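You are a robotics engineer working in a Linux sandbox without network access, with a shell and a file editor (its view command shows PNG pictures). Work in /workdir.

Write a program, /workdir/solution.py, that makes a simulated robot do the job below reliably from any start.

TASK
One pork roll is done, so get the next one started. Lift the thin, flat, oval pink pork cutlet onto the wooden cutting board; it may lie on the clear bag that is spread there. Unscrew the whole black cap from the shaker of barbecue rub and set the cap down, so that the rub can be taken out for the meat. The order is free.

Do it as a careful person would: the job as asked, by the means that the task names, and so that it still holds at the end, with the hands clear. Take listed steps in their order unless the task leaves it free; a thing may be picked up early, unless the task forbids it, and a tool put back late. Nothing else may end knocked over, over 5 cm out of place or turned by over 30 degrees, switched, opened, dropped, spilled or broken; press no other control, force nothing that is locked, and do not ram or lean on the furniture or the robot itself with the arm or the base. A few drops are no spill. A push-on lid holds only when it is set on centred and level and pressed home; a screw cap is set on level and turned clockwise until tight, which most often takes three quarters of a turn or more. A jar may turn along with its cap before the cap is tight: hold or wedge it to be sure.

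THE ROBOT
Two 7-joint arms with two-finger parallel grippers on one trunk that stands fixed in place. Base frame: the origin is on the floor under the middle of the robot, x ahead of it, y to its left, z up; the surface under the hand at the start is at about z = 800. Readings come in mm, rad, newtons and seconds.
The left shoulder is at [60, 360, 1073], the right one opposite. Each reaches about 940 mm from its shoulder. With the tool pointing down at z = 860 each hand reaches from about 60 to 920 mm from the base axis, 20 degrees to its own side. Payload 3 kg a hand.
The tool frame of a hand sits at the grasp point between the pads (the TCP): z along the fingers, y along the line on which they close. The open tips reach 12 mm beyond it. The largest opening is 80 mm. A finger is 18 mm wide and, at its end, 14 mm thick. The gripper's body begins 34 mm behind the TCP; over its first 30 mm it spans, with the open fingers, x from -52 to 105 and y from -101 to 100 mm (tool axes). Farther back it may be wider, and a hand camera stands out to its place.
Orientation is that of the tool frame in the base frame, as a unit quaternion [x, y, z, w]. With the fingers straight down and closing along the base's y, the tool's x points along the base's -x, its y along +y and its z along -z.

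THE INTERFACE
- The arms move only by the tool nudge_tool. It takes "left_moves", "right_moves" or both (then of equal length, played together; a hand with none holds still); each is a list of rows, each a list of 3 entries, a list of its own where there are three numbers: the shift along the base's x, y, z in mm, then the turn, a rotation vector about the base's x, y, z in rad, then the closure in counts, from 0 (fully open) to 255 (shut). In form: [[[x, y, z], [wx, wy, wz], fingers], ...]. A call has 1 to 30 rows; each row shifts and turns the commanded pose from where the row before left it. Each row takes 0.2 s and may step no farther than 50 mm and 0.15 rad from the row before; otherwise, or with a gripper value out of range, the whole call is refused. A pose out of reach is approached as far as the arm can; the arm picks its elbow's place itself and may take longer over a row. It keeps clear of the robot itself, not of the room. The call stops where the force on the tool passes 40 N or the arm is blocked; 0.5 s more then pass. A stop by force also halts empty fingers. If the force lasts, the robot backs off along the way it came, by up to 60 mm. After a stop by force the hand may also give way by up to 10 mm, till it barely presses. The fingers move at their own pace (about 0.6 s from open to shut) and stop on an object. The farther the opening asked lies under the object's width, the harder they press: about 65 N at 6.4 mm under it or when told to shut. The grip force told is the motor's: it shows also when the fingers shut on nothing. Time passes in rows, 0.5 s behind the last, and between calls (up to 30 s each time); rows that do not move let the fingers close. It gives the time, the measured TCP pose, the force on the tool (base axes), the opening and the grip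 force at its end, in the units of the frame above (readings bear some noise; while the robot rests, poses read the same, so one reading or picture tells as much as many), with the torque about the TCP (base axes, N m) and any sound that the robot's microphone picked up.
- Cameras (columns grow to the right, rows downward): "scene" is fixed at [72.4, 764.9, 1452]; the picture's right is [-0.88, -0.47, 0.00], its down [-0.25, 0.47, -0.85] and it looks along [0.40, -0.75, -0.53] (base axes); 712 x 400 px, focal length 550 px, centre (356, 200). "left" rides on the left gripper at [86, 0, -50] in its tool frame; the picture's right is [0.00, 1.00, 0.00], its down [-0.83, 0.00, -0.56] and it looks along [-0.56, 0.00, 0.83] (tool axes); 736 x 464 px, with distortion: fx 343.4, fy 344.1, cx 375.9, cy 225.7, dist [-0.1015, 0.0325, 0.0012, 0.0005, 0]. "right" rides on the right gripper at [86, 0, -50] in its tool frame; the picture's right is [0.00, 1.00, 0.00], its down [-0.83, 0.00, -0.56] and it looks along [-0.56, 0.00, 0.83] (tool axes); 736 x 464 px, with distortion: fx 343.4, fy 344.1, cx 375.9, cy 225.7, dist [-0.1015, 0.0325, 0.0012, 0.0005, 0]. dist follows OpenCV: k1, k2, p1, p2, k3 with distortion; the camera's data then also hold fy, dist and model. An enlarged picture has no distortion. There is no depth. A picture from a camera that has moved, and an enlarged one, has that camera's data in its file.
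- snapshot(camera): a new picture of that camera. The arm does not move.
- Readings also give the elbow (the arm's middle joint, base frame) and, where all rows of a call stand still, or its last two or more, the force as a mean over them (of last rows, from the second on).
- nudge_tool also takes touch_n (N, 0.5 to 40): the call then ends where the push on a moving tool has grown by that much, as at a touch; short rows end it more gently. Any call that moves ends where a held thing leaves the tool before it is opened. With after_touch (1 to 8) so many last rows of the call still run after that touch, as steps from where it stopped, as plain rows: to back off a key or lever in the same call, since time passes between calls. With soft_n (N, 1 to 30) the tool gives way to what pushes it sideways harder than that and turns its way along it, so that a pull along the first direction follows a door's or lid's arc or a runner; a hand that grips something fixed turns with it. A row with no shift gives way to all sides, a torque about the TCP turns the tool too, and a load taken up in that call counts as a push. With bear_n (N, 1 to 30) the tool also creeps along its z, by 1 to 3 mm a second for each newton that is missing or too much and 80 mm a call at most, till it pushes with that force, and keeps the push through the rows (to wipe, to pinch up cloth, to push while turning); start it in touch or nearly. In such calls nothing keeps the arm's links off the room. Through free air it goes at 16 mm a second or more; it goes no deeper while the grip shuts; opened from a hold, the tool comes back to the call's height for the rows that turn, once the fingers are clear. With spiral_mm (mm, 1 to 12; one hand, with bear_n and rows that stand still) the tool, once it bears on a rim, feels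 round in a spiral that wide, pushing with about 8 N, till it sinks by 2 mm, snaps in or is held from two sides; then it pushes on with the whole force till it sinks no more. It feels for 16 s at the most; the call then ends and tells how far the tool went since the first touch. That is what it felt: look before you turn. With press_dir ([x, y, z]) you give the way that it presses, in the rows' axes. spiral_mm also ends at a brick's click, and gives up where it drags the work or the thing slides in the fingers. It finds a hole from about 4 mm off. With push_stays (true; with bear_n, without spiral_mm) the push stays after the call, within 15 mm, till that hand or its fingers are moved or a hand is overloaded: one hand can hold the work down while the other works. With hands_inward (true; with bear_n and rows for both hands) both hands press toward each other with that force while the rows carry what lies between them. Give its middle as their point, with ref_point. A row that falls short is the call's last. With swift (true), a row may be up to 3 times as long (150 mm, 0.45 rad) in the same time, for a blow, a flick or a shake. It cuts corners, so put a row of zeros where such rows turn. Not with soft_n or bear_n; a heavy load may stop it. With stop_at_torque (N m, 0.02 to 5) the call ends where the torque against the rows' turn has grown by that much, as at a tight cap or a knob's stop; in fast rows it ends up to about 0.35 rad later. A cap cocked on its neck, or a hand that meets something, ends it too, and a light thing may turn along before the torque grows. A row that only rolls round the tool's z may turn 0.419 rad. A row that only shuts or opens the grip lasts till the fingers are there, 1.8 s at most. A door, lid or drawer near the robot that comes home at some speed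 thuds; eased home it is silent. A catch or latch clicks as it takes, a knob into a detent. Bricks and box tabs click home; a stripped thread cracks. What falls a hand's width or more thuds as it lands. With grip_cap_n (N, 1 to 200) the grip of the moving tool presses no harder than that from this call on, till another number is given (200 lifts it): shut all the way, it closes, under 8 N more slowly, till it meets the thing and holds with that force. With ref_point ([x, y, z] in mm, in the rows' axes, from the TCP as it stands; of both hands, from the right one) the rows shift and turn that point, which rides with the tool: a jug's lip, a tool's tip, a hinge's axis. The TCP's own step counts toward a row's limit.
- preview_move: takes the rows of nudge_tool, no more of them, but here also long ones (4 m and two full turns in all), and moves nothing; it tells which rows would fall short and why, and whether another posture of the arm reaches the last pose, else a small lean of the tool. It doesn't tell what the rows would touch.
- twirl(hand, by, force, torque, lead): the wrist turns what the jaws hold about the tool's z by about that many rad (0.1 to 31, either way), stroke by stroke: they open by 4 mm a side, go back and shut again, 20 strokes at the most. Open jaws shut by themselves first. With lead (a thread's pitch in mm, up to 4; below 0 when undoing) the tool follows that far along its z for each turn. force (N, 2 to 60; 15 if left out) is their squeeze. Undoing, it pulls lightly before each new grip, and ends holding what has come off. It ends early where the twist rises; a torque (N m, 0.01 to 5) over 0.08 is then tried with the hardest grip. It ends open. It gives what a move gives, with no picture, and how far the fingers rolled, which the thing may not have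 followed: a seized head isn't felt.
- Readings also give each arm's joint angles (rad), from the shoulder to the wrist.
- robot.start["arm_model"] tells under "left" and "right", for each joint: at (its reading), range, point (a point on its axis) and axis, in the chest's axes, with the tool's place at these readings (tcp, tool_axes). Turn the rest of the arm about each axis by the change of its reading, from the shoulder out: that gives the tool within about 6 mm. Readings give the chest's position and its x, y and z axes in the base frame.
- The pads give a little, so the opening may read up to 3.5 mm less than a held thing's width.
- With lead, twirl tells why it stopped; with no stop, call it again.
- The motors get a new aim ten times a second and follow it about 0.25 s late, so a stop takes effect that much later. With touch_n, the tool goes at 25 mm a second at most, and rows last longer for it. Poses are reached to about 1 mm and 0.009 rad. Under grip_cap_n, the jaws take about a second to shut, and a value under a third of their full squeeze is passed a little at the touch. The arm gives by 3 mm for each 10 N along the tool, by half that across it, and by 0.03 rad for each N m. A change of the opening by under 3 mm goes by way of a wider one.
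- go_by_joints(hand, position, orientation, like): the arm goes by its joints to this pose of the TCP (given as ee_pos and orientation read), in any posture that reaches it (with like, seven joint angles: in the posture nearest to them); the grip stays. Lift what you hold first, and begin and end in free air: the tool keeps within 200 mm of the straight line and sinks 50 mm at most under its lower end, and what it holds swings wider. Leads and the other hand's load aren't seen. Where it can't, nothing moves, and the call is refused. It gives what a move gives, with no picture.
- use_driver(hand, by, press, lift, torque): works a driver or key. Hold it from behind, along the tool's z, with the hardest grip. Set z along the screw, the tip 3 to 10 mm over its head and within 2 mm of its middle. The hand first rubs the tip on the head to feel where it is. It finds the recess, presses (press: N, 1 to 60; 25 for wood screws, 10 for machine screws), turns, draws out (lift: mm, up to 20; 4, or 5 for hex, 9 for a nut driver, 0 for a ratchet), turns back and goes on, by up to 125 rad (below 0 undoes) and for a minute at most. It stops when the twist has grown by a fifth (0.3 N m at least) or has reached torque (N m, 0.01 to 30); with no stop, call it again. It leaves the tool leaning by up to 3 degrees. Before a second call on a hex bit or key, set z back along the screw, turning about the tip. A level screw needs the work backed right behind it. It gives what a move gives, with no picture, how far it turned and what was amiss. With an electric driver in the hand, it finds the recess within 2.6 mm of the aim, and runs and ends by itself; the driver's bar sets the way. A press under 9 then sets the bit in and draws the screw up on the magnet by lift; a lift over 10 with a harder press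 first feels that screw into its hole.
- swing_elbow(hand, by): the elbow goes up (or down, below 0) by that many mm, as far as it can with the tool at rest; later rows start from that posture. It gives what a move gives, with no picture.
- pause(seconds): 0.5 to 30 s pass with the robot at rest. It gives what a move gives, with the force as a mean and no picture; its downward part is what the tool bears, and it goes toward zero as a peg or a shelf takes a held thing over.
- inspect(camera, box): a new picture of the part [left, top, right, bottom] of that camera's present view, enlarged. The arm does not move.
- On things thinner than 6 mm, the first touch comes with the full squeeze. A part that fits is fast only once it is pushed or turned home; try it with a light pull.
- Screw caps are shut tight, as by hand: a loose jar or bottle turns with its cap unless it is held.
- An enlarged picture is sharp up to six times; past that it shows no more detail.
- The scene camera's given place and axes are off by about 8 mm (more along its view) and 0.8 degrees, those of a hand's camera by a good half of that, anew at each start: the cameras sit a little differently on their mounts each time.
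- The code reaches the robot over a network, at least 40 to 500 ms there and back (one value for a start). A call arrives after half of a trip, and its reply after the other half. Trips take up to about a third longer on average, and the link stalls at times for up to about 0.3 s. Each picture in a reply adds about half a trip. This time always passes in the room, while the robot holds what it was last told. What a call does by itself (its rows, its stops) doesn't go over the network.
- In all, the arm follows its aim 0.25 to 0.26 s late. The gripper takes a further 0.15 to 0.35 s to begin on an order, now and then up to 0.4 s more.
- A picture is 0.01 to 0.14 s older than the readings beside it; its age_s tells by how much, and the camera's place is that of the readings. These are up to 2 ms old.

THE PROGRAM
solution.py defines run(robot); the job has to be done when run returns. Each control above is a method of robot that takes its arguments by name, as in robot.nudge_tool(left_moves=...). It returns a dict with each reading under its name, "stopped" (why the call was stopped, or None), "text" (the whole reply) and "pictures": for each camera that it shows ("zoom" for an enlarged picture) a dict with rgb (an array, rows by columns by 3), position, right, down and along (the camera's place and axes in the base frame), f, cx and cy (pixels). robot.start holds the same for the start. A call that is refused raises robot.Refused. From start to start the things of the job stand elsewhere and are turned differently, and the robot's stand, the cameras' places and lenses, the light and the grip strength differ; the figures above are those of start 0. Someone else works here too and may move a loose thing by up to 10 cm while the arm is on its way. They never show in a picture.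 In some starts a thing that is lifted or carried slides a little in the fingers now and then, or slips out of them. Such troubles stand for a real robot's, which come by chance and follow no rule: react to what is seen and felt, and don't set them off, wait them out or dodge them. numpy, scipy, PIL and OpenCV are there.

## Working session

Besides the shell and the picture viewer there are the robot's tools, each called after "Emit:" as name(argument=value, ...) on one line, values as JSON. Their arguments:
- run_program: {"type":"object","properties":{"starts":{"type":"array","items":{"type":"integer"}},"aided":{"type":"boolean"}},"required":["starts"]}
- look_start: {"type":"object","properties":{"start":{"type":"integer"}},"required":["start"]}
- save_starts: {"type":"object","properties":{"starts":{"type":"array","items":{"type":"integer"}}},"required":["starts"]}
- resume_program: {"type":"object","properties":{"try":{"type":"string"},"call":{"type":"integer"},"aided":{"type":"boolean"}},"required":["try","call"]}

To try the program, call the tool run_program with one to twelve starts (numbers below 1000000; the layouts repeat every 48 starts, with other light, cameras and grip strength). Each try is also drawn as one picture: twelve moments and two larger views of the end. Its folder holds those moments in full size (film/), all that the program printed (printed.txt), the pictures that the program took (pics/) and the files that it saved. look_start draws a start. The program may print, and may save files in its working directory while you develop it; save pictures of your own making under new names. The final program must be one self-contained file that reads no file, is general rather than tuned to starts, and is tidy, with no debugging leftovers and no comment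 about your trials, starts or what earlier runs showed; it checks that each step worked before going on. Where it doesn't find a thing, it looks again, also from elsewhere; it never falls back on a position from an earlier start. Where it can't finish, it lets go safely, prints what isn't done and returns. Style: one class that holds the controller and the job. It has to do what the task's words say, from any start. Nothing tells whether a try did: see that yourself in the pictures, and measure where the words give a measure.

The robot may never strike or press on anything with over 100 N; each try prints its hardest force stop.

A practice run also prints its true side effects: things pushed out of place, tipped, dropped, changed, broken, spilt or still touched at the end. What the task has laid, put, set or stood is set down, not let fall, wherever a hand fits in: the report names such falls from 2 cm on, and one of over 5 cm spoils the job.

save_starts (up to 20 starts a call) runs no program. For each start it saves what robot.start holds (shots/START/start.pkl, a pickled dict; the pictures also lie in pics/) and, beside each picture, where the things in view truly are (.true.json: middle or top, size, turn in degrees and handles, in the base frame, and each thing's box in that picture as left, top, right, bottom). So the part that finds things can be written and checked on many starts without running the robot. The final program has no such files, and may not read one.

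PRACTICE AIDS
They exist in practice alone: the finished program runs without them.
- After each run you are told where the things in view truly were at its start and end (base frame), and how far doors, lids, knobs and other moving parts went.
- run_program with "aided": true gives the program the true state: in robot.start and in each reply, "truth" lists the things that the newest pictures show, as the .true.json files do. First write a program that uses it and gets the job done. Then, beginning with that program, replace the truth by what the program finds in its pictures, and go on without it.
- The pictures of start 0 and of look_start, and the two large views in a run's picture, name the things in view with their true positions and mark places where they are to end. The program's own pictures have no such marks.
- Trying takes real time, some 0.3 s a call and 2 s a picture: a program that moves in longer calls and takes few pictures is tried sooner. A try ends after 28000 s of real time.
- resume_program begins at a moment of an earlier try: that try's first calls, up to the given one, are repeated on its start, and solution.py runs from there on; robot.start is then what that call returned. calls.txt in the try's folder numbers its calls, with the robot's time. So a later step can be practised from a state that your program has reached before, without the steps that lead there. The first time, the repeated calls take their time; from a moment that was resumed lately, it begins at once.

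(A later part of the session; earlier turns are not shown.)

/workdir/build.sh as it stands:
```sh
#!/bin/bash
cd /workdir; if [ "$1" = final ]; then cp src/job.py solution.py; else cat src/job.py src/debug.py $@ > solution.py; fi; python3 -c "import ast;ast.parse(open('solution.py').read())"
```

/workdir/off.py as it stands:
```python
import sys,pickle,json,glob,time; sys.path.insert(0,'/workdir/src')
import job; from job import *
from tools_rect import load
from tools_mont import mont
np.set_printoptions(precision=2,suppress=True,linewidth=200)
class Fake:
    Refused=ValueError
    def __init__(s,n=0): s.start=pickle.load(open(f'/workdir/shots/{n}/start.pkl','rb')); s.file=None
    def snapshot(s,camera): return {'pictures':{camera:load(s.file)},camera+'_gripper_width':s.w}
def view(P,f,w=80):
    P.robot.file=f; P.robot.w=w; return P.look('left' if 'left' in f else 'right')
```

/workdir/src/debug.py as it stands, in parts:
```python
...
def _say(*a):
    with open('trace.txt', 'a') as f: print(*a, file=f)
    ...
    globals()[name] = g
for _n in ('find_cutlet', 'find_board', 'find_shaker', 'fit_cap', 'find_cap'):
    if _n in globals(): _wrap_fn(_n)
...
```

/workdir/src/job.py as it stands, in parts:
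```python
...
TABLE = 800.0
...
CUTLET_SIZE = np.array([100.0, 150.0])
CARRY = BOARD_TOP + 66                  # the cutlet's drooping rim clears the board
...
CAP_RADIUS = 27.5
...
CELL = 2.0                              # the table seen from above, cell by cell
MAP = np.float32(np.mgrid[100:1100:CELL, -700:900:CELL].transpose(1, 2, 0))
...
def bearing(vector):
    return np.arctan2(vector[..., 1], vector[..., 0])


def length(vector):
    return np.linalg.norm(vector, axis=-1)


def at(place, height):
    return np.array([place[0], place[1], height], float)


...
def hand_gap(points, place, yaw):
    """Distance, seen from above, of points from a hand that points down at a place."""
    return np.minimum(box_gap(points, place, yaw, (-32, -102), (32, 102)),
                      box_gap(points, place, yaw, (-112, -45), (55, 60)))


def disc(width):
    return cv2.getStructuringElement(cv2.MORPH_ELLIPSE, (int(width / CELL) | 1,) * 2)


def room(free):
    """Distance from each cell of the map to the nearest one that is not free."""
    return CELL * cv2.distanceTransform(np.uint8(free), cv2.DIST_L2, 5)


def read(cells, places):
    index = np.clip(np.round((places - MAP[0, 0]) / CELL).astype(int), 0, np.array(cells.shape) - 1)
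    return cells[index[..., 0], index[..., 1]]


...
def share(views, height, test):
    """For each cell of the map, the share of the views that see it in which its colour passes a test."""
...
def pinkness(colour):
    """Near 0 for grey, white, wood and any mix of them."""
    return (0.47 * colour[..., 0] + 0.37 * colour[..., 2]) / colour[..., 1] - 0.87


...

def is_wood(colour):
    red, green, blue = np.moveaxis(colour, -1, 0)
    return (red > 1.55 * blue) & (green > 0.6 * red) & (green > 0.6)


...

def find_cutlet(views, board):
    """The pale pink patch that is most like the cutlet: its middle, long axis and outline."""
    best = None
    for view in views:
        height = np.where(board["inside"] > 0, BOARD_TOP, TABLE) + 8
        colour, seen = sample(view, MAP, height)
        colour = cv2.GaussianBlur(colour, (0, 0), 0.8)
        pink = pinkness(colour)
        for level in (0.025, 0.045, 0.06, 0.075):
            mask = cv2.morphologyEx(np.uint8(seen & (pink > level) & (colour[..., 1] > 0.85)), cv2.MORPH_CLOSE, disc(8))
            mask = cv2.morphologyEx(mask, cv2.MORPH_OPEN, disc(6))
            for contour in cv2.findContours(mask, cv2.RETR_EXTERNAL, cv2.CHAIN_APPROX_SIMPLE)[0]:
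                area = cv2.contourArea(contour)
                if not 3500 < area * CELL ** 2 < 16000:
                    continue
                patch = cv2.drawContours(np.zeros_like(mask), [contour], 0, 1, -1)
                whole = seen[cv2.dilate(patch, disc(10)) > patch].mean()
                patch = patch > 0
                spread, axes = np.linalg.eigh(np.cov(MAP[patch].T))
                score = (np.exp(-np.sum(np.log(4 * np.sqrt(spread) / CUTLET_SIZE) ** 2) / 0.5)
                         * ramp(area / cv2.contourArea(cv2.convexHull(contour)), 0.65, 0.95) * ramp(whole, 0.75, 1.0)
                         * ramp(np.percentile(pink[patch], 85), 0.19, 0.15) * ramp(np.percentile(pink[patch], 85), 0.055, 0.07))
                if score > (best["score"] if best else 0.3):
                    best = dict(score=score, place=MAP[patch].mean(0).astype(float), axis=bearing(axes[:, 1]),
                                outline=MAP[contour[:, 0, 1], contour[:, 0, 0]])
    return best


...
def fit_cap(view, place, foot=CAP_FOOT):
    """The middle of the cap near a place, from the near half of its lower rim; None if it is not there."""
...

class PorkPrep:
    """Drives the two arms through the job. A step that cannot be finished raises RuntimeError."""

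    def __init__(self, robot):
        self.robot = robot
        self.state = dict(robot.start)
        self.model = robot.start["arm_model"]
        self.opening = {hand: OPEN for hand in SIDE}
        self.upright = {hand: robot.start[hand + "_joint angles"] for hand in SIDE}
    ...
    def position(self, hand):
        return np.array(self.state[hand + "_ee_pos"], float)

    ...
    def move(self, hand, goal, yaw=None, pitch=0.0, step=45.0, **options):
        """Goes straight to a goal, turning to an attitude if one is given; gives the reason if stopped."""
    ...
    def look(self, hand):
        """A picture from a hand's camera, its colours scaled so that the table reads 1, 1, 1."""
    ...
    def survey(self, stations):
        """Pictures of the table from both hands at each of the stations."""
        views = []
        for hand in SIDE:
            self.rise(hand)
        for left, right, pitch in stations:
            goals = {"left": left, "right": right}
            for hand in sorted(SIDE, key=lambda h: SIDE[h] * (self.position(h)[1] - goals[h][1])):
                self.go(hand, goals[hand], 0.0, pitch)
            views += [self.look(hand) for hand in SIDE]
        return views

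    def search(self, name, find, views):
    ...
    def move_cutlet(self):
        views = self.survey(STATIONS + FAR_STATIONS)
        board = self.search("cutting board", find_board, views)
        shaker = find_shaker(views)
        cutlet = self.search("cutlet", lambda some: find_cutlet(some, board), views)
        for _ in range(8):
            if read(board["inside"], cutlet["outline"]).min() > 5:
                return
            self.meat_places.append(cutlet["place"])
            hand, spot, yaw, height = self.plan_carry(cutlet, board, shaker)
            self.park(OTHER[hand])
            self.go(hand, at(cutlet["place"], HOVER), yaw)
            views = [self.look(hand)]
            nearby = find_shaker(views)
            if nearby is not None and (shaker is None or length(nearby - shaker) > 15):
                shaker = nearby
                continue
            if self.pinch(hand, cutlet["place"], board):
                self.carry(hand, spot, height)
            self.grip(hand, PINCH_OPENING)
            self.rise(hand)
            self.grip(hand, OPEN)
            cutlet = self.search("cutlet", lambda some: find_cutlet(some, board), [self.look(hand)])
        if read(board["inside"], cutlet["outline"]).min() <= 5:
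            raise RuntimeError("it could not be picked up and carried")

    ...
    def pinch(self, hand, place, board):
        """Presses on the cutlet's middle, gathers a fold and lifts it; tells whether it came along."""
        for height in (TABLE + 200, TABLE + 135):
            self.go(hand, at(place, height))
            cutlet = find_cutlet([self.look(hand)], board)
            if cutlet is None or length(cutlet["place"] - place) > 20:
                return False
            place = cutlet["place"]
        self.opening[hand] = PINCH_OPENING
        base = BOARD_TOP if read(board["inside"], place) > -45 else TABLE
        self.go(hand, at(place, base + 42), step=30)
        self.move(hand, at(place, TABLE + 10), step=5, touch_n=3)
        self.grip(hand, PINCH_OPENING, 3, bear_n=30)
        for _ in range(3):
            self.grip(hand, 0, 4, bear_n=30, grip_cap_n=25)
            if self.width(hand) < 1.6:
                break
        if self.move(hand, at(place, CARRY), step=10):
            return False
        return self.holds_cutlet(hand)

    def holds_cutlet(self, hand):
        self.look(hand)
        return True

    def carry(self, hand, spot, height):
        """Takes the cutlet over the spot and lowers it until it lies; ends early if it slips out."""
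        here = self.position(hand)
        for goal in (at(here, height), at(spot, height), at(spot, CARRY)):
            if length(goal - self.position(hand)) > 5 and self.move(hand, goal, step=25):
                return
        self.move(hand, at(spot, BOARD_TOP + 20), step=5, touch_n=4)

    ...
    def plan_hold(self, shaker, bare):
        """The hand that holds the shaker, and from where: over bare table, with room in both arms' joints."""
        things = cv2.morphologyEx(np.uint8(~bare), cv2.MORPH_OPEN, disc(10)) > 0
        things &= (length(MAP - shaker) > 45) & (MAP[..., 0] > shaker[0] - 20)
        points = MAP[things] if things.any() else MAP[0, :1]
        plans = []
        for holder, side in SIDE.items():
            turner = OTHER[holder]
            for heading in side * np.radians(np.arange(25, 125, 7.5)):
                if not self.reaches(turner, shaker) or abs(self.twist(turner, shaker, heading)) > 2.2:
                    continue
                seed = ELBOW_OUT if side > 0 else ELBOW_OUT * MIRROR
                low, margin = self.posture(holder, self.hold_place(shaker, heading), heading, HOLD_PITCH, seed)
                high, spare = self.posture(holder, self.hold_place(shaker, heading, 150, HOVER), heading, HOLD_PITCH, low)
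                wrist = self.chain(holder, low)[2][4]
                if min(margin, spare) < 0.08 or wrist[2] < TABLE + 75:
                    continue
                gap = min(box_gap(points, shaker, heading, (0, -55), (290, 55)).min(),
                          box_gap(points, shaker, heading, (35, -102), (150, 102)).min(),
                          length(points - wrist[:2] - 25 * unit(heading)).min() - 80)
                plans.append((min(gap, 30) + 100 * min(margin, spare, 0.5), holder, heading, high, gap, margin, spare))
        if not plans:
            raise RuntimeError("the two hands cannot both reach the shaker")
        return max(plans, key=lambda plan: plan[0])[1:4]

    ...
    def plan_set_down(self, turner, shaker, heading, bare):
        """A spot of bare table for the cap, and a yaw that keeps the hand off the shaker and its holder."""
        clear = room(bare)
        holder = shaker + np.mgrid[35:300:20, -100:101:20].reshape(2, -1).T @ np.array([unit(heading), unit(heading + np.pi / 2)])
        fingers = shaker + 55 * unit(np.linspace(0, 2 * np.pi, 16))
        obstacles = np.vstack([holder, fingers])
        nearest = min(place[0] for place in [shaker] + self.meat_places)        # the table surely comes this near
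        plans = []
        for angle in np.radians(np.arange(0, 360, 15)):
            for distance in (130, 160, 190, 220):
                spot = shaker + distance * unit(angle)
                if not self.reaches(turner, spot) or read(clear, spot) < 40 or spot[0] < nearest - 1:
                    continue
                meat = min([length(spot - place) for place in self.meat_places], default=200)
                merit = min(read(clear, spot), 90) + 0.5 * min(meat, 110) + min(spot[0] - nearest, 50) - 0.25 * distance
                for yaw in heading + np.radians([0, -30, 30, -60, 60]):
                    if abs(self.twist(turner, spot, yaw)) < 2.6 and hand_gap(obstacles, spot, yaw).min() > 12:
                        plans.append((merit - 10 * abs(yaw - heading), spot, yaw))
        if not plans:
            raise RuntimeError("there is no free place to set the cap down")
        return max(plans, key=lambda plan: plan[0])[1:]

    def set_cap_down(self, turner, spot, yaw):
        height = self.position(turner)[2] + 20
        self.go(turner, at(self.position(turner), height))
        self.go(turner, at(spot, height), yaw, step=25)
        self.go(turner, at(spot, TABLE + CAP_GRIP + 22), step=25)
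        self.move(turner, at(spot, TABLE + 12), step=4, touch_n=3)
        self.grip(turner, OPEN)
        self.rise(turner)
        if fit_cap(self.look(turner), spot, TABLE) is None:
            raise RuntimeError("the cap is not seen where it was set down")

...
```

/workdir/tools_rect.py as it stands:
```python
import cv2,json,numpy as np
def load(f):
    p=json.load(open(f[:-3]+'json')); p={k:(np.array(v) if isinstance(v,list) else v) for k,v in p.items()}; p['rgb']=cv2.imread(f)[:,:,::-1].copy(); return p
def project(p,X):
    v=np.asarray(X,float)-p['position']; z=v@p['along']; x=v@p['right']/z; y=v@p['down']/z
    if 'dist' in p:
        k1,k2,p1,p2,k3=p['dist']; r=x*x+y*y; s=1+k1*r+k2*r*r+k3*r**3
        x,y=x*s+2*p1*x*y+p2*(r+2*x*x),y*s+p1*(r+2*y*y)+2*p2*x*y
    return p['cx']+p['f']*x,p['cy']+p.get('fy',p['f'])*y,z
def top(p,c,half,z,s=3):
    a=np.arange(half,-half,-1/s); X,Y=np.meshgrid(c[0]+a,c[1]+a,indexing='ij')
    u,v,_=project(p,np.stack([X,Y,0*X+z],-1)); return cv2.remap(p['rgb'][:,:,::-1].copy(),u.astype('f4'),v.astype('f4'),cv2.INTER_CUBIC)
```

View /workdir/v/a.png

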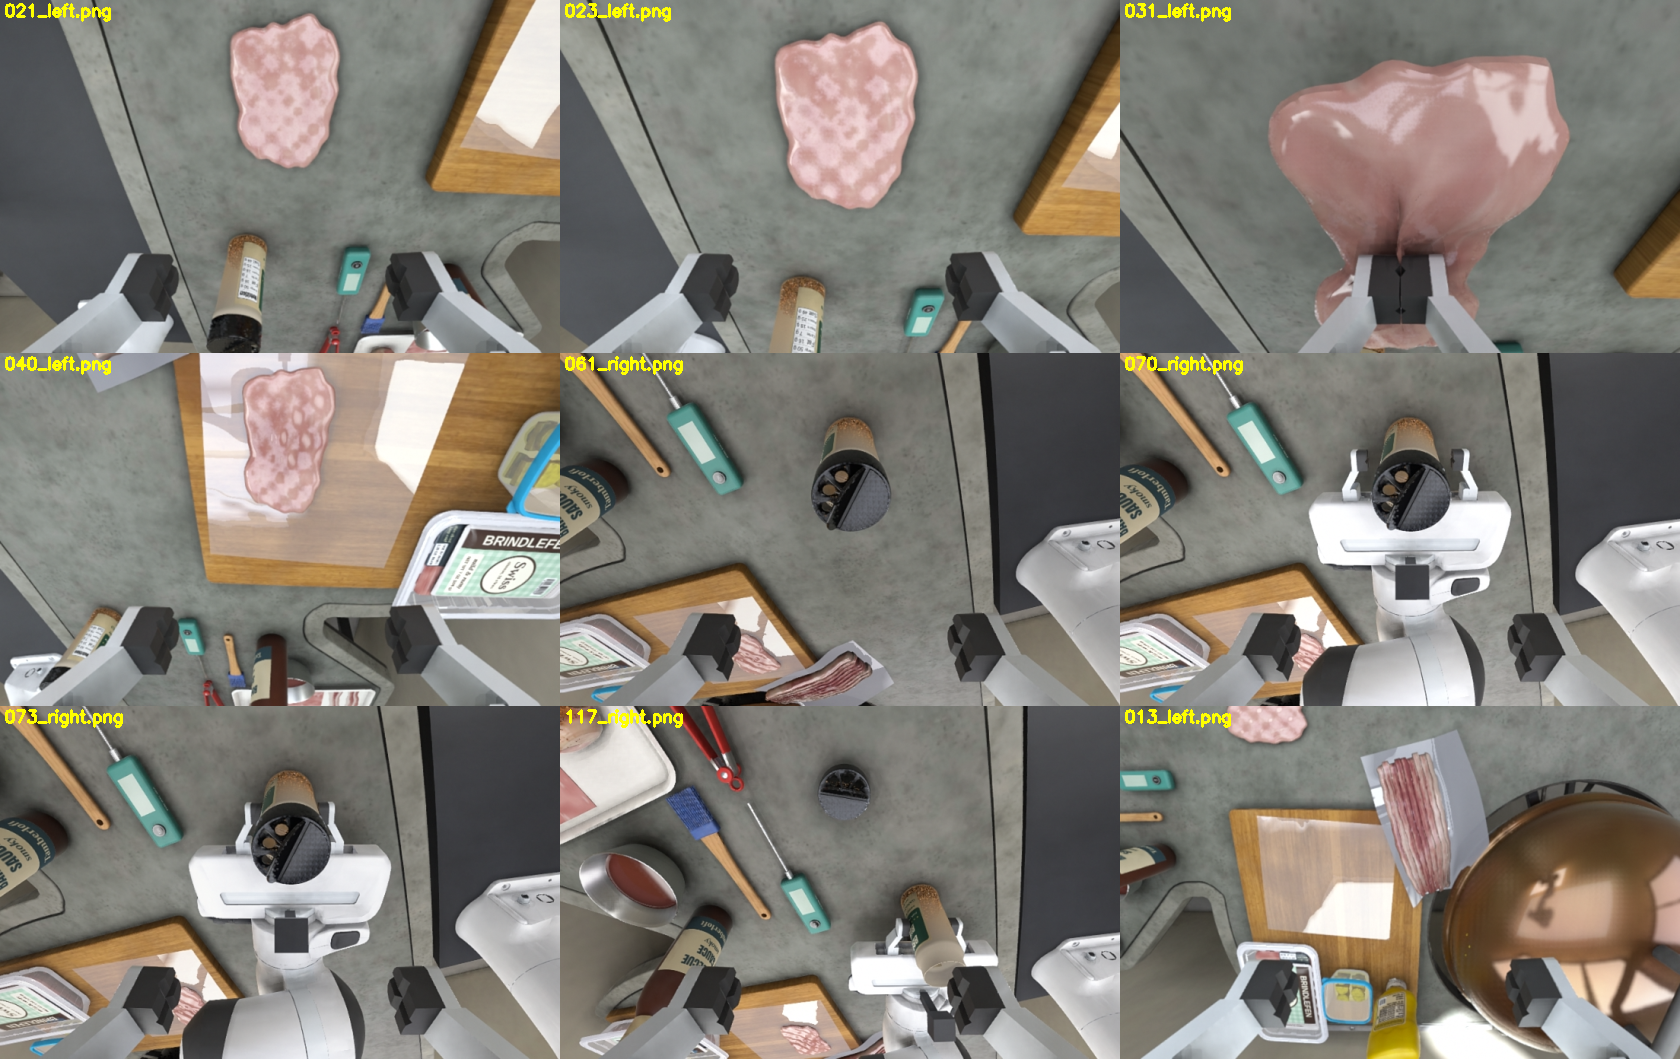

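```bash
cd /workdir && python3 - <<'E'
s=open('src/job.py').read()
s=s.replace('''class PorkPrep:''','''def find_loose_cap(views, near, within):
    """The middle of a dark patch of the cap's size that lies by itself, within some distance of a place."""
    dark = share(views, TABLE + 14, lambda colour: (colour.mean(-1) < 0.72) & (np.ptp(colour, axis=-1) < 0.2))
    distance = CELL * length(np.mgrid[-28:29, -28:29].T)
    inner, outer = distance < CAP_RADIUS, (distance > 42) & (distance < 55)
    fit = cv2.filter2D(dark, -1, np.float32(inner / inner.sum() - outer / outer.sum()))
    fit = cv2.GaussianBlur(fit, (0, 0), 1.5) * (length(MAP - near) < within)
    return MAP.reshape(-1, 2)[fit.argmax()].astype(float) if fit.max() > 0.5 else None


class PorkPrep:''')
s=s.replace('''        self.look(hand)
        return True
''','''        """In the fingers, the cutlet hides much more of the table than it covers lying there."""
        pink = share([self.look(hand)], TABLE + 8, lambda colour: (pinkness(colour) > 0.025) & (colour[..., 0] > 0.8))
        return pink[length(MAP - self.position(hand)[:2]) < 130].sum() * CELL ** 2 > 1.25 * CUTLET_SIZE.prod() * np.pi / 4
''')
s=s.replace("if fit_cap(self.look(turner), spot, TABLE) is None:","if find_loose_cap([self.look(turner)], spot, 30) is None:")
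s=s.replace('''        if self.move(hand, at(place, CARRY), step=10):
            return False
        return self.holds_cutlet(hand)
''','''        if not self.move(hand, at(place, CARRY + 10), step=10) and self.holds_cutlet(hand):
            return True
        self.move(hand, at(place, base + 26), step=8, touch_n=3)
        return False
''')
s=s.replace('''        clear = room(bare)
''','''        clear = room(bare)
        things = things_on(bare, shaker)
''')
s=s.replace('''                        plans.append((merit - 10 * abs(yaw - heading), spot, yaw))''','''                        gap = hand_gap(things, spot, yaw).min()
                        plans.append((merit + min(gap, 25) - 10 * abs(yaw - heading), spot, yaw))''')
s=s.replace('''        things = cv2.morphologyEx(np.uint8(~bare), cv2.MORPH_OPEN, disc(10)) > 0
        things &= (length(MAP - shaker) > 45) & (MAP[..., 0] > shaker[0] - 20)
        points = MAP[things] if things.any() else MAP[0, :1]
''','''        points = things_on(bare, shaker)
''')
s=s.replace('''def find_cutlet(''','''def things_on(bare, shaker):
    """Points of the things around the shaker, and of what was not seen."""
    taken = cv2.morphologyEx(np.uint8(~bare), cv2.MORPH_OPEN, disc(10)) > 0
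    taken &= (length(MAP - shaker) > 50) & (MAP[..., 0] > shaker[0] - 20)
    return MAP[::3, ::3][taken[::3, ::3]]


def find_cutlet(''')
open('src/job.py','w').write(s)
s=open('src/debug.py').read().replace("'find_cap'","'find_loose_cap'"); open('src/debug.py','w').write(s)
E
./build.sh; cat > t5.py <<'E'
from off import *
P=PorkPrep(Fake(5)); view(P,'runs/014_start5/pics/004_right.png'); v=view(P,'runs/014_start5/pics/117_right.png'); print(find_loose_cap([v],np.array([398,-195.]),30),find_loose_cap([v],np.array([398,-195.]),400))
for d in sorted(glob.glob('runs/01[12]_*'))[3:]:
    P=PorkPrep(Fake(5)); view(P,d+'/pics/000_left.png'); fs=[f for f in sorted(glob.glob(d+'/pics/*left.png')) if '/000_' not in f]
    L=[l for l in open(d+'/printed.txt') if '->' in l]
    for f,l in zip(fs[::2],L):
        v=view(P,f,0); tcp=v['position']+86*(np.array(v['along'])*.56+np.array(v['down'])*.83)
        pink = share([v], TABLE + 8, lambda colour: (pinkness(colour) > 0.025) & (colour[..., 0] > 0.8))
        print(d[-8:],int(pink[length(MAP - tcp[:2]) < 130].sum()*4),v['position'][2].round(),l.split('->')[1].strip()[:40])
E
python3 t5.py
```

```text
[ 392. -210.] [ 392. -210.]
_start14 7 863.0 w0.6 g39.2 held [395.0, 279.0, 875.0] [8
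_start16 4967 867.0 w18.1 g0.1 held [397.0, 304.0, 804.0] [8
_start20 4739 868.0 w0.2 g10.8 LOST [381.0, 304.0, 804.0] [8
1_start7 4827 867.0 w0.0 g42.4 LOST [400.0, 304.0, 804.0] [8
1_start8 3911 866.0 w0.6 g12.9 held [498.0, 405.0, 897.0] [8
_start11 6031 878.0 w0.1 g39.2 LOST 804.0
_start11 3683 881.0 w0.0 g39.6 LOST 804.0
_start11 6239 880.0 w0.0 g39.2 LOST 804.0
_start13 6063 879.0 w0.8 g0.1 LOST 804.0
_start13 7147 937.0 w1.5 g5.2 held 841.0 shake stopped in ro
_start13 9559 904.0 w0.1 g52.0 LOST 804.0
_start14 17631 939.0 w0.4 g57.3 held 874.0 shake None
_start14 7875 938.0 w0.8 g18.7 held 861.0 shake None
_start14 14995 939.0 w0.4 g41.7 held 858.0 shake None
_start16 16571 935.0 w0.6 g62.0 held 869.0 shake None
_start16 7939 936.0 w0.3 g62.5 held 864.0 shake None
_start16 14671 936.0 w0.5 g45.2 held 858.0 shake None
2_start7 7171 879.0 w0.2 g41.9 LOST 804.0
2_start7 3983 889.0 w0.6 g0.0 LOST 804.0
2_start7 7963 886.0 w0.4 g0.0 LOST 804.0
2_start8 7691 900.0 w0.4 g0.0 LOST 804.0
2_start8 3295 878.0 w0.1 g45.3 LOST 804.0
2_start8 12711 932.0 w1.3 g5.1 held 845.0 shake None
```

```bash
cd /workdir && python3 - <<'E'
s=open('src/job.py').read()
a=s.index('    def holds_cutlet'); b=s.index('    def carry(')
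s=s[:a]+'''    def holds_cutlet(self, hand, cutlet):
        """Lifted toward the camera, the cutlet shows well beyond the outline that it had on the table."""
        pink = share([self.look(hand)], TABLE + 8, lambda colour: (pinkness(colour) > 0.025) & (colour[..., 0] > 0.8))
        beyond = room(~cutlet["patch"])
        area = pink[(beyond > 12) & (beyond < 45)].sum() * CELL ** 2
        _say('   beyond', area)
        return area > 800

'''+s[b:]
s=s.replace("self.holds_cutlet(hand):","self.holds_cutlet(hand, cutlet):")
s=s.replace('''axis=bearing(axes[:, 1]),
                                outline=MAP[contour[:, 0, 1], contour[:, 0, 0]])''','''axis=bearing(axes[:, 1]), patch=patch)''')
s=s.replace('read(board["inside"], cutlet["outline"]).min()','board["inside"][cutlet["patch"]].min()')
s=s.replace('''    dark = share(views, TABLE + 14, lambda colour: (colour.mean(-1) < 0.72) & (np.ptp(colour, axis=-1) < 0.2))
''','''    dark = share(views, TABLE + 14, is_black)
''')
s=s.replace('''def is_wood(colour)''','''def is_black(colour):
    """Black plastic, also where it has a bluish sheen."""
    red, green, blue = np.moveaxis(colour, -1, 0)
    return (np.ptp(colour, axis=-1) < 0.22) & ((green < 0.62) | (green < 0.9) & (blue > 1.08 * green))


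def is_wood(colour)''')
open('src/job.py','w').write(s)
E
./build.sh; python3 t5.py | head -1
```

```text
[ 398. -200.] [ 398. -200.]
```

Emit:
run_program(starts=[1,6,9,12,17,19,22,24,26,27], aided=true)

```text
start 1: the program ran to its end; ended at 153 s after 100 calls; force stops 0; side effects: none; picture: runs/015_start1/film.png
truly, at the start (base frame, mm): pounded pork cutlet middle [399.0, 404.0, 804.0]; cutting board top [840.0, 487.0, 820.0], turned -90.0 degrees; barbecue rub shaker middle [220.0, 170.0, 865.0], turned -90.0 degrees; sauce flip lid middle [659.0, 120.0, 991.0], turned to -0.0 degrees (shut 0.0, open 150.0); barbecue sauce bottle middle [660.0, 120.0, 893.0], turned -90.0 degrees; shaker flap middle [218.0, 164.0, 947.0], turned to 62.0 degrees (shut 0.0, open 130.0); black sifter cap middle [220.0, 170.0, 925.0], turned -90.0 degrees; pastry brush middle [575.0, 40.0, 806.0], turned -90.0 degrees; probe thermometer middle [505.0, 85.0, 808.0], turned -90.0 degrees; button middle [505.0, 170.0, 817.0], slid to -0.0 (shut 0.0, open 2.0); steel sauce bowl middle [690.0, 15.0, 826.0], turned -90.0 degrees; tongs middle [518.0, -186.0, 815.0], turned -90.0 degrees; bacon-wrapped pork roll middle [630.0, -192.0, 826.0]
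truly, at the end (base frame, mm): pounded pork cutlet middle [686.0, 412.0, 824.0]; cutting board top [840.0, 487.0, 820.0], turned -90.0 degrees; barbecue rub shaker middle [220.0, 169.0, 865.0], turned -89.0 degrees; smoker lid middle [599.0, -611.0, 872.0], turned to -0.0 degrees (shut 0.0, open 102.0)
truly, parts that move: sauce flip lid turns from 0 (shut) to 150 (open) degrees: -0 at the start, -0 to -0 on the way, -0 at the end; shaker flap turns from 0 (shut) to 130 (open) degrees: 62 at the start, 61.9 to 62 on the way, 61.9 at the end; button slides from 0 (shut) to 2 (open) mm: -0 at the start, -0 to -0 on the way, -0 at the end; smoker lid turns from 0 (shut) to 102 (open) degrees: -0 at the start, -0 to -0 on the way, -0 at the end
Done: laying the cutlet on the board.
Done: taking the cap off.

start 6: the program ran to its end; ended at 160 s after 103 calls; force stops 0; side effects: none; picture: runs/015_start6/film.png
truly, at the start (base frame, mm): pounded pork cutlet middle [449.0, 54.0, 804.0]; cutting board top [890.0, 137.0, 820.0], turned -90.0 degrees; barbecue rub shaker middle [312.0, 53.0, 865.0], turned -5.0 degrees; sauce flip lid middle [709.0, -230.0, 991.0], turned to -0.0 degrees (shut 0.0, open 150.0); barbecue sauce bottle middle [710.0, -230.0, 893.0], turned -90.0 degrees; button middle [555.0, -180.0, 817.0], slid to -0.0 (shut 0.0, open 2.0); probe thermometer middle [555.0, -265.0, 808.0], turned -90.0 degrees; pastry brush middle [625.0, -310.0, 806.0], turned -90.0 degrees; shaker flap middle [318.0, 50.0, 947.0], turned to 62.0 degrees (shut 0.0, open 130.0); steel sauce bowl middle [740.0, -335.0, 826.0], turned -90.0 degrees; black sifter cap middle [312.0, 53.0, 925.0], turned -5.0 degrees; slab of sliced bacon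 middle [654.0, 324.0, 826.0]; bacon wrapper middle [646.0, 348.0, 818.0]; tongs middle [568.0, -536.0, 815.0], turned -90.0 degrees; bacon-wrapped pork roll middle [680.0, -542.0, 826.0]; ham slice middle [787.0, -487.0, 803.0]
truly, at the end (base frame, mm): pounded pork cutlet middle [732.0, 169.0, 824.0]; cutting board top [890.0, 137.0, 820.0], turned -90.0 degrees; barbecue rub shaker middle [315.0, 53.0, 865.0], turned -6.0 degrees; tongs middle [568.0, -536.0, 815.0], turned -90.0 degrees
truly, parts that move: sauce flip lid turns from 0 (shut) to 150 (open) degrees: -0 at the start, -0 to -0 on the way, -0 at the end; button slides from 0 (shut) to 2 (open) mm: -0 at the start, -0 to -0 on the way, -0 at the end; shaker flap turns from 0 (shut) to 130 (open) degrees: 62 at the start, 61.9 to 62 on the way, 61.9 at the end
Done: laying the cutlet on the board.
Done: taking the cap off.

start 9: the program ran to its end; ended at 170 s after 99 calls; force stops 0; side effects: none; picture: runs/015_start9/film.png
truly, at the start (base frame, mm): pounded pork cutlet middle [399.0, -96.0, 804.0]; cutting board top [840.0, -13.0, 820.0], turned -90.0 degrees; barbecue rub shaker middle [261.0, -89.0, 865.0], turned 38.0 degrees; sauce flip lid middle [659.0, -380.0, 991.0], turned to -0.0 degrees (shut 0.0, open 150.0); shaker flap middle [267.0, -87.0, 947.0], turned to 62.0 degrees (shut 0.0, open 130.0); black sifter cap middle [261.0, -89.0, 925.0], turned 38.0 degrees; barbecue sauce bottle middle [660.0, -380.0, 893.0], turned -90.0 degrees; button middle [505.0, -330.0, 817.0], slid to -0.0 (shut 0.0, open 2.0); probe thermometer middle [505.0, -415.0, 808.0], turned -90.0 degrees; pastry brush middle [575.0, -460.0, 806.0], turned -90.0 degrees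; steel sauce bowl middle [690.0, -485.0, 826.0], turned -90.0 degrees; slab of sliced bacon middle [604.0, 174.0, 826.0]; bacon wrapper middle [596.0, 198.0, 818.0]; tongs middle [517.0, -686.0, 815.0], turned -90.0 degrees
truly, at the end (base frame, mm): pounded pork cutlet middle [679.0, -78.0, 824.0]; cutting board top [840.0, -13.0, 820.0], turned -90.0 degrees; barbecue rub shaker middle [279.0, -81.0, 865.0], turned 43.0 degrees; sauce flip lid middle [659.0, -380.0, 991.0], turned to -0.0 degrees (shut 0.0, open 150.0); barbecue sauce bottle middle [660.0, -380.0, 893.0], turned -90.0 degrees
truly, parts that move: sauce flip lid turns from 0 (shut) to 150 (open) degrees: -0 at the start, -0 to -0 on the way, -0 at the end; shaker flap turns from 0 (shut) to 130 (open) degrees: 62 at the start, 61.9 to 62 on the way, 61.9 at the end; button slides from 0 (shut) to 2 (open) mm: -0 at the start, -0 to -0 on the way, -0 at the end; kettle lid vent turns from 0 (shut) to 45 (open) degrees: 45 at the start, 45 to 45 on the way, 45 at the end
Done: laying the cutlet on the board.
Done: taking the cap off.

start 12: the program ran to its end; ended at 217 s after 107 calls; force stops 0; side effects: none; picture: runs/015_start12/film.png
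truly, at the start (base frame, mm): pounded pork cutlet middle [399.0, 304.0, 804.0]; cutting board top [840.0, 387.0, 820.0], turned -90.0 degrees; barbecue rub shaker middle [316.0, 224.0, 865.0], turned 8.0 degrees; sauce flip lid middle [659.0, 20.0, 991.0], turned to -0.0 degrees (shut 0.0, open 150.0); barbecue sauce bottle middle [660.0, 20.0, 893.0], turned -90.0 degrees; button middle [505.0, 70.0, 817.0], slid to -0.0 (shut 0.0, open 2.0); slab of sliced bacon middle [604.0, 574.0, 826.0]; probe thermometer middle [505.0, -15.0, 808.0], turned -90.0 degrees; bacon wrapper middle [596.0, 598.0, 818.0]; shaker flap middle [323.0, 223.0, 947.0], turned to 62.0 degrees (shut 0.0, open 130.0); black sifter cap middle [316.0, 224.0, 925.0], turned 8.0 degrees; pastry brush middle [575.0, -60.0, 806.0], turned -90.0 degrees; steel sauce bowl middle [690.0, -85.0, 826.0], turned -90.0 degrees; clear zip bag middle [717.0, 387.0, 820.0]
truly, at the end (base frame, mm): pounded pork cutlet middle [663.0, 357.0, 824.0]; cutting board top [840.0, 387.0, 820.0], turned -90.0 degrees; barbecue rub shaker middle [314.0, 225.0, 865.0], turned 6.0 degrees; smoker lid middle [599.0, -711.0, 872.0], turned to -0.0 degrees (shut 0.0, open 102.0); slab of sliced bacon middle [604.0, 574.0, 826.0]
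truly, parts that move: sauce flip lid turns from 0 (shut) to 150 (open) degrees: -0 at the start, -0 to -0 on the way, -0 at the end; button slides from 0 (shut) to 2 (open) mm: -0 at the start, -0 to -0 on the way, -0 at the end; shaker flap turns from 0 (shut) to 130 (open) degrees: 62 at the start, 61.9 to 62 on the way, 61.9 at the end; smoker lid turns from 0 (shut) to 102 (open) degrees: -0 at the start, -0 to -0 on the way, -0 at the end
Done: laying the cutlet on the board.
Done: taking the cap off.

start 17: the program ran to its end; ended at 102 s after 64 calls; force stops 0; side effects: none; picture: runs/015_start17/film.png
truly, at the start (base frame, mm): pounded pork cutlet middle [499.0, 204.0, 804.0]; cutting board top [940.0, 287.0, 820.0], turned -90.0 degrees; barbecue rub shaker middle [537.0, -2.0, 865.0], turned 158.0 degrees; shaker flap middle [532.0, 2.0, 947.0], turned to 62.0 degrees (shut 0.0, open 130.0); black sifter cap middle [537.0, -2.0, 925.0], turned 158.0 degrees; button middle [605.0, -30.0, 817.0], slid to -0.0 (shut 0.0, open 2.0); probe thermometer middle [605.0, -115.0, 808.0], turned -90.0 degrees; sauce flip lid middle [759.0, -80.0, 991.0], turned to -0.0 degrees (shut 0.0, open 150.0); slab of sliced bacon middle [704.0, 474.0, 826.0]; barbecue sauce bottle middle [760.0, -80.0, 893.0], turned -90.0 degrees; pastry brush middle [675.0, -160.0, 806.0], turned -90.0 degrees; bacon wrapper middle [696.0, 498.0, 818.0]; clear zip bag middle [816.0, 287.0, 820.0]
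truly, at the end (base frame, mm): pounded pork cutlet middle [782.0, 315.0, 824.0]; cutting board top [940.0, 287.0, 820.0], turned -90.0 degrees; barbecue rub shaker middle [488.0, -24.0, 865.0], turned 149.0 degrees; black sifter cap middle [488.0, -24.0, 925.0], turned 149.0 degrees; button middle [605.0, -30.0, 817.0], slid to -0.0 (shut 0.0, open 2.0); shaker flap middle [484.0, -19.0, 947.0], turned to 62.0 degrees (shut 0.0, open 130.0); probe thermometer middle [605.0, -115.0, 808.0], turned -90.0 degrees; barbecue sauce bottle middle [760.0, -80.0, 893.0], turned -90.0 degrees; pastry brush middle [675.0, -160.0, 806.0], turned -90.0 degrees; sauce flip lid middle [759.0, -80.0, 991.0], turned to -0.0 degrees (shut 0.0, open 150.0); steel sauce bowl middle [790.0, -185.0, 826.0], turned -90.0 degrees; clear zip bag middle [817.0, 287.0, 820.0]; tongs middle [618.0, -386.0, 815.0], turned -90.0 degrees
truly, parts that move: shaker flap turns from 0 (shut) to 130 (open) degrees: 62 at the start, 62 to 62 on the way, 62 at the end; button slides from 0 (shut) to 2 (open) mm: -0 at the start, -0 to -0 on the way, -0 at the end; sauce flip lid turns from 0 (shut) to 150 (open) degrees: -0 at the start, -0 to -0 on the way, -0 at the end; mustard flip lid turns from 0 (shut) to 150 (open) degrees: -0 at the start, -0 to -0 on the way, -0 at the end
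Done: laying the cutlet on the board.
Not done: taking the cap off; the left hand did not get to [574.  38. 866.] (out of reach).
The left hand is not clear: the left hand did not get to [575.  38. 867.] (out of reach).

start 19: the program ran to its end; ended at 181 s after 104 calls; force stops 0; side effects: none; picture: runs/015_start19/film.png
truly, at the start (base frame, mm): pounded pork cutlet middle [399.0, 304.0, 804.0]; cutting board top [840.0, 387.0, 820.0], turned -90.0 degrees; barbecue rub shaker middle [464.0, 161.0, 865.0], turned 79.0 degrees; sauce flip lid middle [659.0, 20.0, 991.0], turned to -0.0 degrees (shut 0.0, open 150.0); barbecue sauce bottle middle [660.0, 20.0, 893.0], turned -90.0 degrees; shaker flap middle [467.0, 167.0, 947.0], turned to 62.0 degrees (shut 0.0, open 130.0); black sifter cap middle [464.0, 161.0, 925.0], turned 79.0 degrees; button middle [505.0, 70.0, 817.0], slid to -0.0 (shut 0.0, open 2.0); probe thermometer middle [505.0, -15.0, 808.0], turned -90.0 degrees; pastry brush middle [575.0, -60.0, 806.0], turned -90.0 degrees; steel sauce bowl middle [690.0, -85.0, 826.0], turned -90.0 degrees; slab of sliced bacon middle [604.0, 574.0, 826.0]; tongs middle [518.0, -286.0, 815.0], turned -90.0 degrees; bacon wrapper middle [596.0, 598.0, 818.0]; bacon-wrapped pork roll middle [630.0, -292.0, 826.0]; ham slice middle [737.0, -237.0, 803.0]
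truly, at the end (base frame, mm): pounded pork cutlet middle [689.0, 358.0, 824.0]; cutting board top [840.0, 387.0, 820.0], turned -90.0 degrees; barbecue rub shaker middle [463.0, 161.0, 865.0], turned 78.0 degrees; smoker lid middle [599.0, -711.0, 872.0], turned to -0.0 degrees (shut 0.0, open 102.0); slab of sliced bacon middle [604.0, 574.0, 826.0]
truly, parts that move: sauce flip lid turns from 0 (shut) to 150 (open) degrees: -0 at the start, -0 to -0 on the way, -0 at the end; shaker flap turns from 0 (shut) to 130 (open) degrees: 62 at the start, 61.9 to 62 on the way, 61.9 at the end; button slides from 0 (shut) to 2 (open) mm: -0 at the start, -0 to -0 on the way, -0 at the end; smoker lid turns from 0 (shut) to 102 (open) degrees: -0 at the start, -0 to -0 on the way, -0 at the end
Done: laying the cutlet on the board.
Done: taking the cap off.

start 22: the program ran to its end; ended at 172 s after 103 calls; force stops 0; side effects: none; picture: runs/015_start22/film.png
truly, at the start (base frame, mm): pounded pork cutlet middle [449.0, -46.0, 804.0]; cutting board top [890.0, 37.0, 820.0], turned -90.0 degrees; barbecue rub shaker middle [277.0, -145.0, 865.0], turned -22.0 degrees; sauce flip lid middle [709.0, -330.0, 991.0], turned to -0.0 degrees (shut 0.0, open 150.0); button middle [555.0, -280.0, 817.0], slid to -0.0 (shut 0.0, open 2.0); probe thermometer middle [555.0, -365.0, 808.0], turned -90.0 degrees; slab of sliced bacon middle [654.0, 224.0, 826.0]; black sifter cap middle [277.0, -145.0, 925.0], turned -22.0 degrees; bacon wrapper middle [646.0, 248.0, 818.0]; barbecue sauce bottle middle [710.0, -330.0, 893.0], turned -90.0 degrees; clear zip bag middle [767.0, 37.0, 820.0]; pastry brush middle [625.0, -410.0, 806.0],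 turned -90.0 degrees; steel sauce bowl middle [740.0, -435.0, 826.0], turned -90.0 degrees; bamboo cutting board middle [890.0, 37.0, 810.0], turned -92.0 degrees; tongs middle [567.0, -636.0, 815.0], turned -90.0 degrees
truly, at the end (base frame, mm): pounded pork cutlet middle [738.0, 66.0, 824.0]; cutting board top [890.0, 37.0, 820.0], turned -90.0 degrees; barbecue rub shaker middle [277.0, -145.0, 865.0], turned -21.0 degrees; shaker flap middle [384.0, -340.0, 834.0], turned to 61.9 degrees (shut 0.0, open 130.0); sauce flip lid middle [709.0, -330.0, 991.0], turned to -0.0 degrees (shut 0.0, open 150.0); black sifter cap middle [387.0, -334.0, 811.0], turned -98.0 degrees
truly, parts that move: sauce flip lid turns from 0 (shut) to 150 (open) degrees: -0 at the start, -0 to -0 on the way, -0 at the end; button slides from 0 (shut) to 2 (open) mm: -0 at the start, -0 to -0 on the way, -0 at the end; shaker flap turns from 0 (shut) to 130 (open) degrees: 62 at the start, 61.9 to 62 on the way, 61.9 at the end; kettle lid vent turns from 0 (shut) to 45 (open) degrees: 45 at the start, 45 to 45 on the way, 45 at the end
Done: laying the cutlet on the board.
Done: taking the cap off.

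start 24: the program ran to its end; ended at 165 s after 100 calls; force stops 0; side effects: none; picture: runs/015_start24/film.png
truly, at the start (base frame, mm): pounded pork cutlet middle [399.0, 204.0, 804.0]; cutting board top [840.0, 287.0, 820.0], turned -90.0 degrees; barbecue rub shaker middle [382.0, -217.0, 865.0], turned 144.0 degrees; black sifter cap middle [382.0, -217.0, 925.0], turned 144.0 degrees; sauce flip lid middle [659.0, -80.0, 991.0], turned to -0.0 degrees (shut 0.0, open 150.0); barbecue sauce bottle middle [660.0, -80.0, 893.0], turned -90.0 degrees; pastry brush middle [575.0, -160.0, 806.0], turned -90.0 degrees; tongs middle [518.0, -386.0, 815.0], turned -90.0 degrees; bacon-wrapped pork roll middle [630.0, -392.0, 826.0]; steel sauce bowl middle [690.0, -185.0, 826.0], turned -90.0 degrees; probe thermometer middle [505.0, -115.0, 808.0], turned -90.0 degrees; button middle [505.0, -30.0, 817.0], slid to -0.0 (shut 0.0, open 2.0); ham slice middle [737.0, -337.0, 803.0]; white prep tray middle [735.0, -390.0, 808.0], turned -90.0 degrees; clear zip bag middle [717.0, 287.0, 820.0]; Swiss cheese slice middle [737.0, -445.0, 803.0]
truly, at the end (base frame, mm): pounded pork cutlet middle [676.0, 317.0, 824.0]; cutting board top [840.0, 287.0, 820.0], turned -90.0 degrees; barbecue rub shaker middle [382.0, -217.0, 865.0], turned 145.0 degrees; shaker flap middle [387.0, -343.0, 834.0], turned to 61.9 degrees (shut 0.0, open 130.0); black sifter cap middle [383.0, -348.0, 811.0], turned 68.0 degrees; tongs middle [518.0, -386.0, 815.0], turned -90.0 degrees; slab of sliced bacon middle [604.0, 474.0, 826.0]; bacon wrapper middle [596.0, 498.0, 818.0]
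truly, parts that move: sauce flip lid turns from 0 (shut) to 150 (open) degrees: -0 at the start, -0 to -0 on the way, -0 at the end; button slides from 0 (shut) to 2 (open) mm: -0 at the start, -0 to -0 on the way, -0 at the end; shaker flap turns from 0 (shut) to 130 (open) degrees: 62 at the start, 61.9 to 62 on the way, 61.9 at the end
Done: laying the cutlet on the board.
Done: taking the cap off.

start 26: the program ran to its end; ended at 182 s after 99 calls; force stops 0; side effects: none; picture: runs/015_start26/film.png
truly, at the start (base frame, mm): pounded pork cutlet middle [449.0, 154.0, 804.0]; cutting board top [890.0, 237.0, 820.0], turned -90.0 degrees; barbecue rub shaker middle [500.0, 39.0, 865.0], turned -2.0 degrees; shaker flap middle [506.0, 37.0, 947.0], turned to 62.0 degrees (shut 0.0, open 130.0); black sifter cap middle [500.0, 39.0, 925.0], turned -2.0 degrees; button middle [555.0, -80.0, 817.0], slid to -0.0 (shut 0.0, open 2.0); probe thermometer middle [555.0, -165.0, 808.0], turned -90.0 degrees; sauce flip lid middle [709.0, -130.0, 991.0], turned to -0.0 degrees (shut 0.0, open 150.0); slab of sliced bacon middle [654.0, 424.0, 826.0]; bacon wrapper middle [646.0, 448.0, 818.0]; barbecue sauce bottle middle [710.0, -130.0, 893.0], turned -90.0 degrees; pastry brush middle [625.0, -210.0, 806.0], turned -90.0 degrees; clear zip bag middle [766.0, 237.0, 820.0]
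truly, at the end (base frame, mm): pounded pork cutlet middle [736.0, 265.0, 824.0]; cutting board top [890.0, 237.0, 820.0], turned -90.0 degrees; barbecue rub shaker middle [499.0, 39.0, 865.0], turned -3.0 degrees; tongs middle [568.0, -436.0, 815.0], turned -90.0 degrees
truly, parts that move: shaker flap turns from 0 (shut) to 130 (open) degrees: 62 at the start, 61.9 to 62 on the way, 61.9 at the end; button slides from 0 (shut) to 2 (open) mm: -0 at the start, -0 to -0 on the way, -0 at the end; sauce flip lid turns from 0 (shut) to 150 (open) degrees: -0 at the start, -0 to -0 on the way, -0 at the end
Done: laying the cutlet on the board.
Done: taking the cap off.

start 27: the program ran to its end; ended at 203 s after 108 calls; force stops 0; side effects: none; picture: runs/015_start27/film.png
truly, at the start (base frame, mm): pounded pork cutlet middle [399.0, 504.0, 804.0]; cutting board top [840.0, 587.0, 820.0], turned -90.0 degrees; barbecue rub shaker middle [285.0, 115.0, 865.0], turned -84.0 degrees; shaker flap middle [284.0, 108.0, 947.0], turned to 62.0 degrees (shut 0.0, open 130.0); black sifter cap middle [285.0, 115.0, 925.0], turned -84.0 degrees; sauce flip lid middle [659.0, 220.0, 991.0], turned to -0.0 degrees (shut 0.0, open 150.0); tongs middle [518.0, -86.0, 815.0], turned -90.0 degrees; pastry brush middle [575.0, 140.0, 806.0], turned -90.0 degrees; probe thermometer middle [505.0, 185.0, 808.0], turned -90.0 degrees; barbecue sauce bottle middle [660.0, 220.0, 893.0], turned -90.0 degrees; button middle [505.0, 270.0, 817.0], slid to -0.0 (shut 0.0, open 2.0); bacon-wrapped pork roll middle [630.0, -92.0, 826.0]; steel sauce bowl middle [690.0, 115.0, 826.0], turned -90.0 degrees
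truly, at the end (base frame, mm): pounded pork cutlet middle [677.0, 518.0, 824.0]; cutting board top [840.0, 587.0, 820.0], turned -90.0 degrees; barbecue rub shaker middle [284.0, 116.0, 865.0], turned -84.0 degrees; smoker lid middle [599.0, -511.0, 872.0], turned to -0.0 degrees (shut 0.0, open 102.0); smoker chimney cap middle [716.0, -637.0, 954.0], turned to 100.0 degrees (shut 0.0, open 100.0)
truly, parts that move: shaker flap turns from 0 (shut) to 130 (open) degrees: 62 at the start, 61.9 to 62 on the way, 61.9 at the end; sauce flip lid turns from 0 (shut) to 150 (open) degrees: -0 at the start, -0 to -0 on the way, -0 at the end; button slides from 0 (shut) to 2 (open) mm: -0 at the start, -0 to -0 on the way, -0 at the end; smoker lid turns from 0 (shut) to 102 (open) degrees: -0 at the start, -0 to -0 on the way, -0 at the end; smoker chimney cap turns from 0 (shut) to 100 (open) degrees: 100 at the start, 100 to 100 on the way, 100 at the end
Done: laying the cutlet on the board.
Done: taking the cap off.
```

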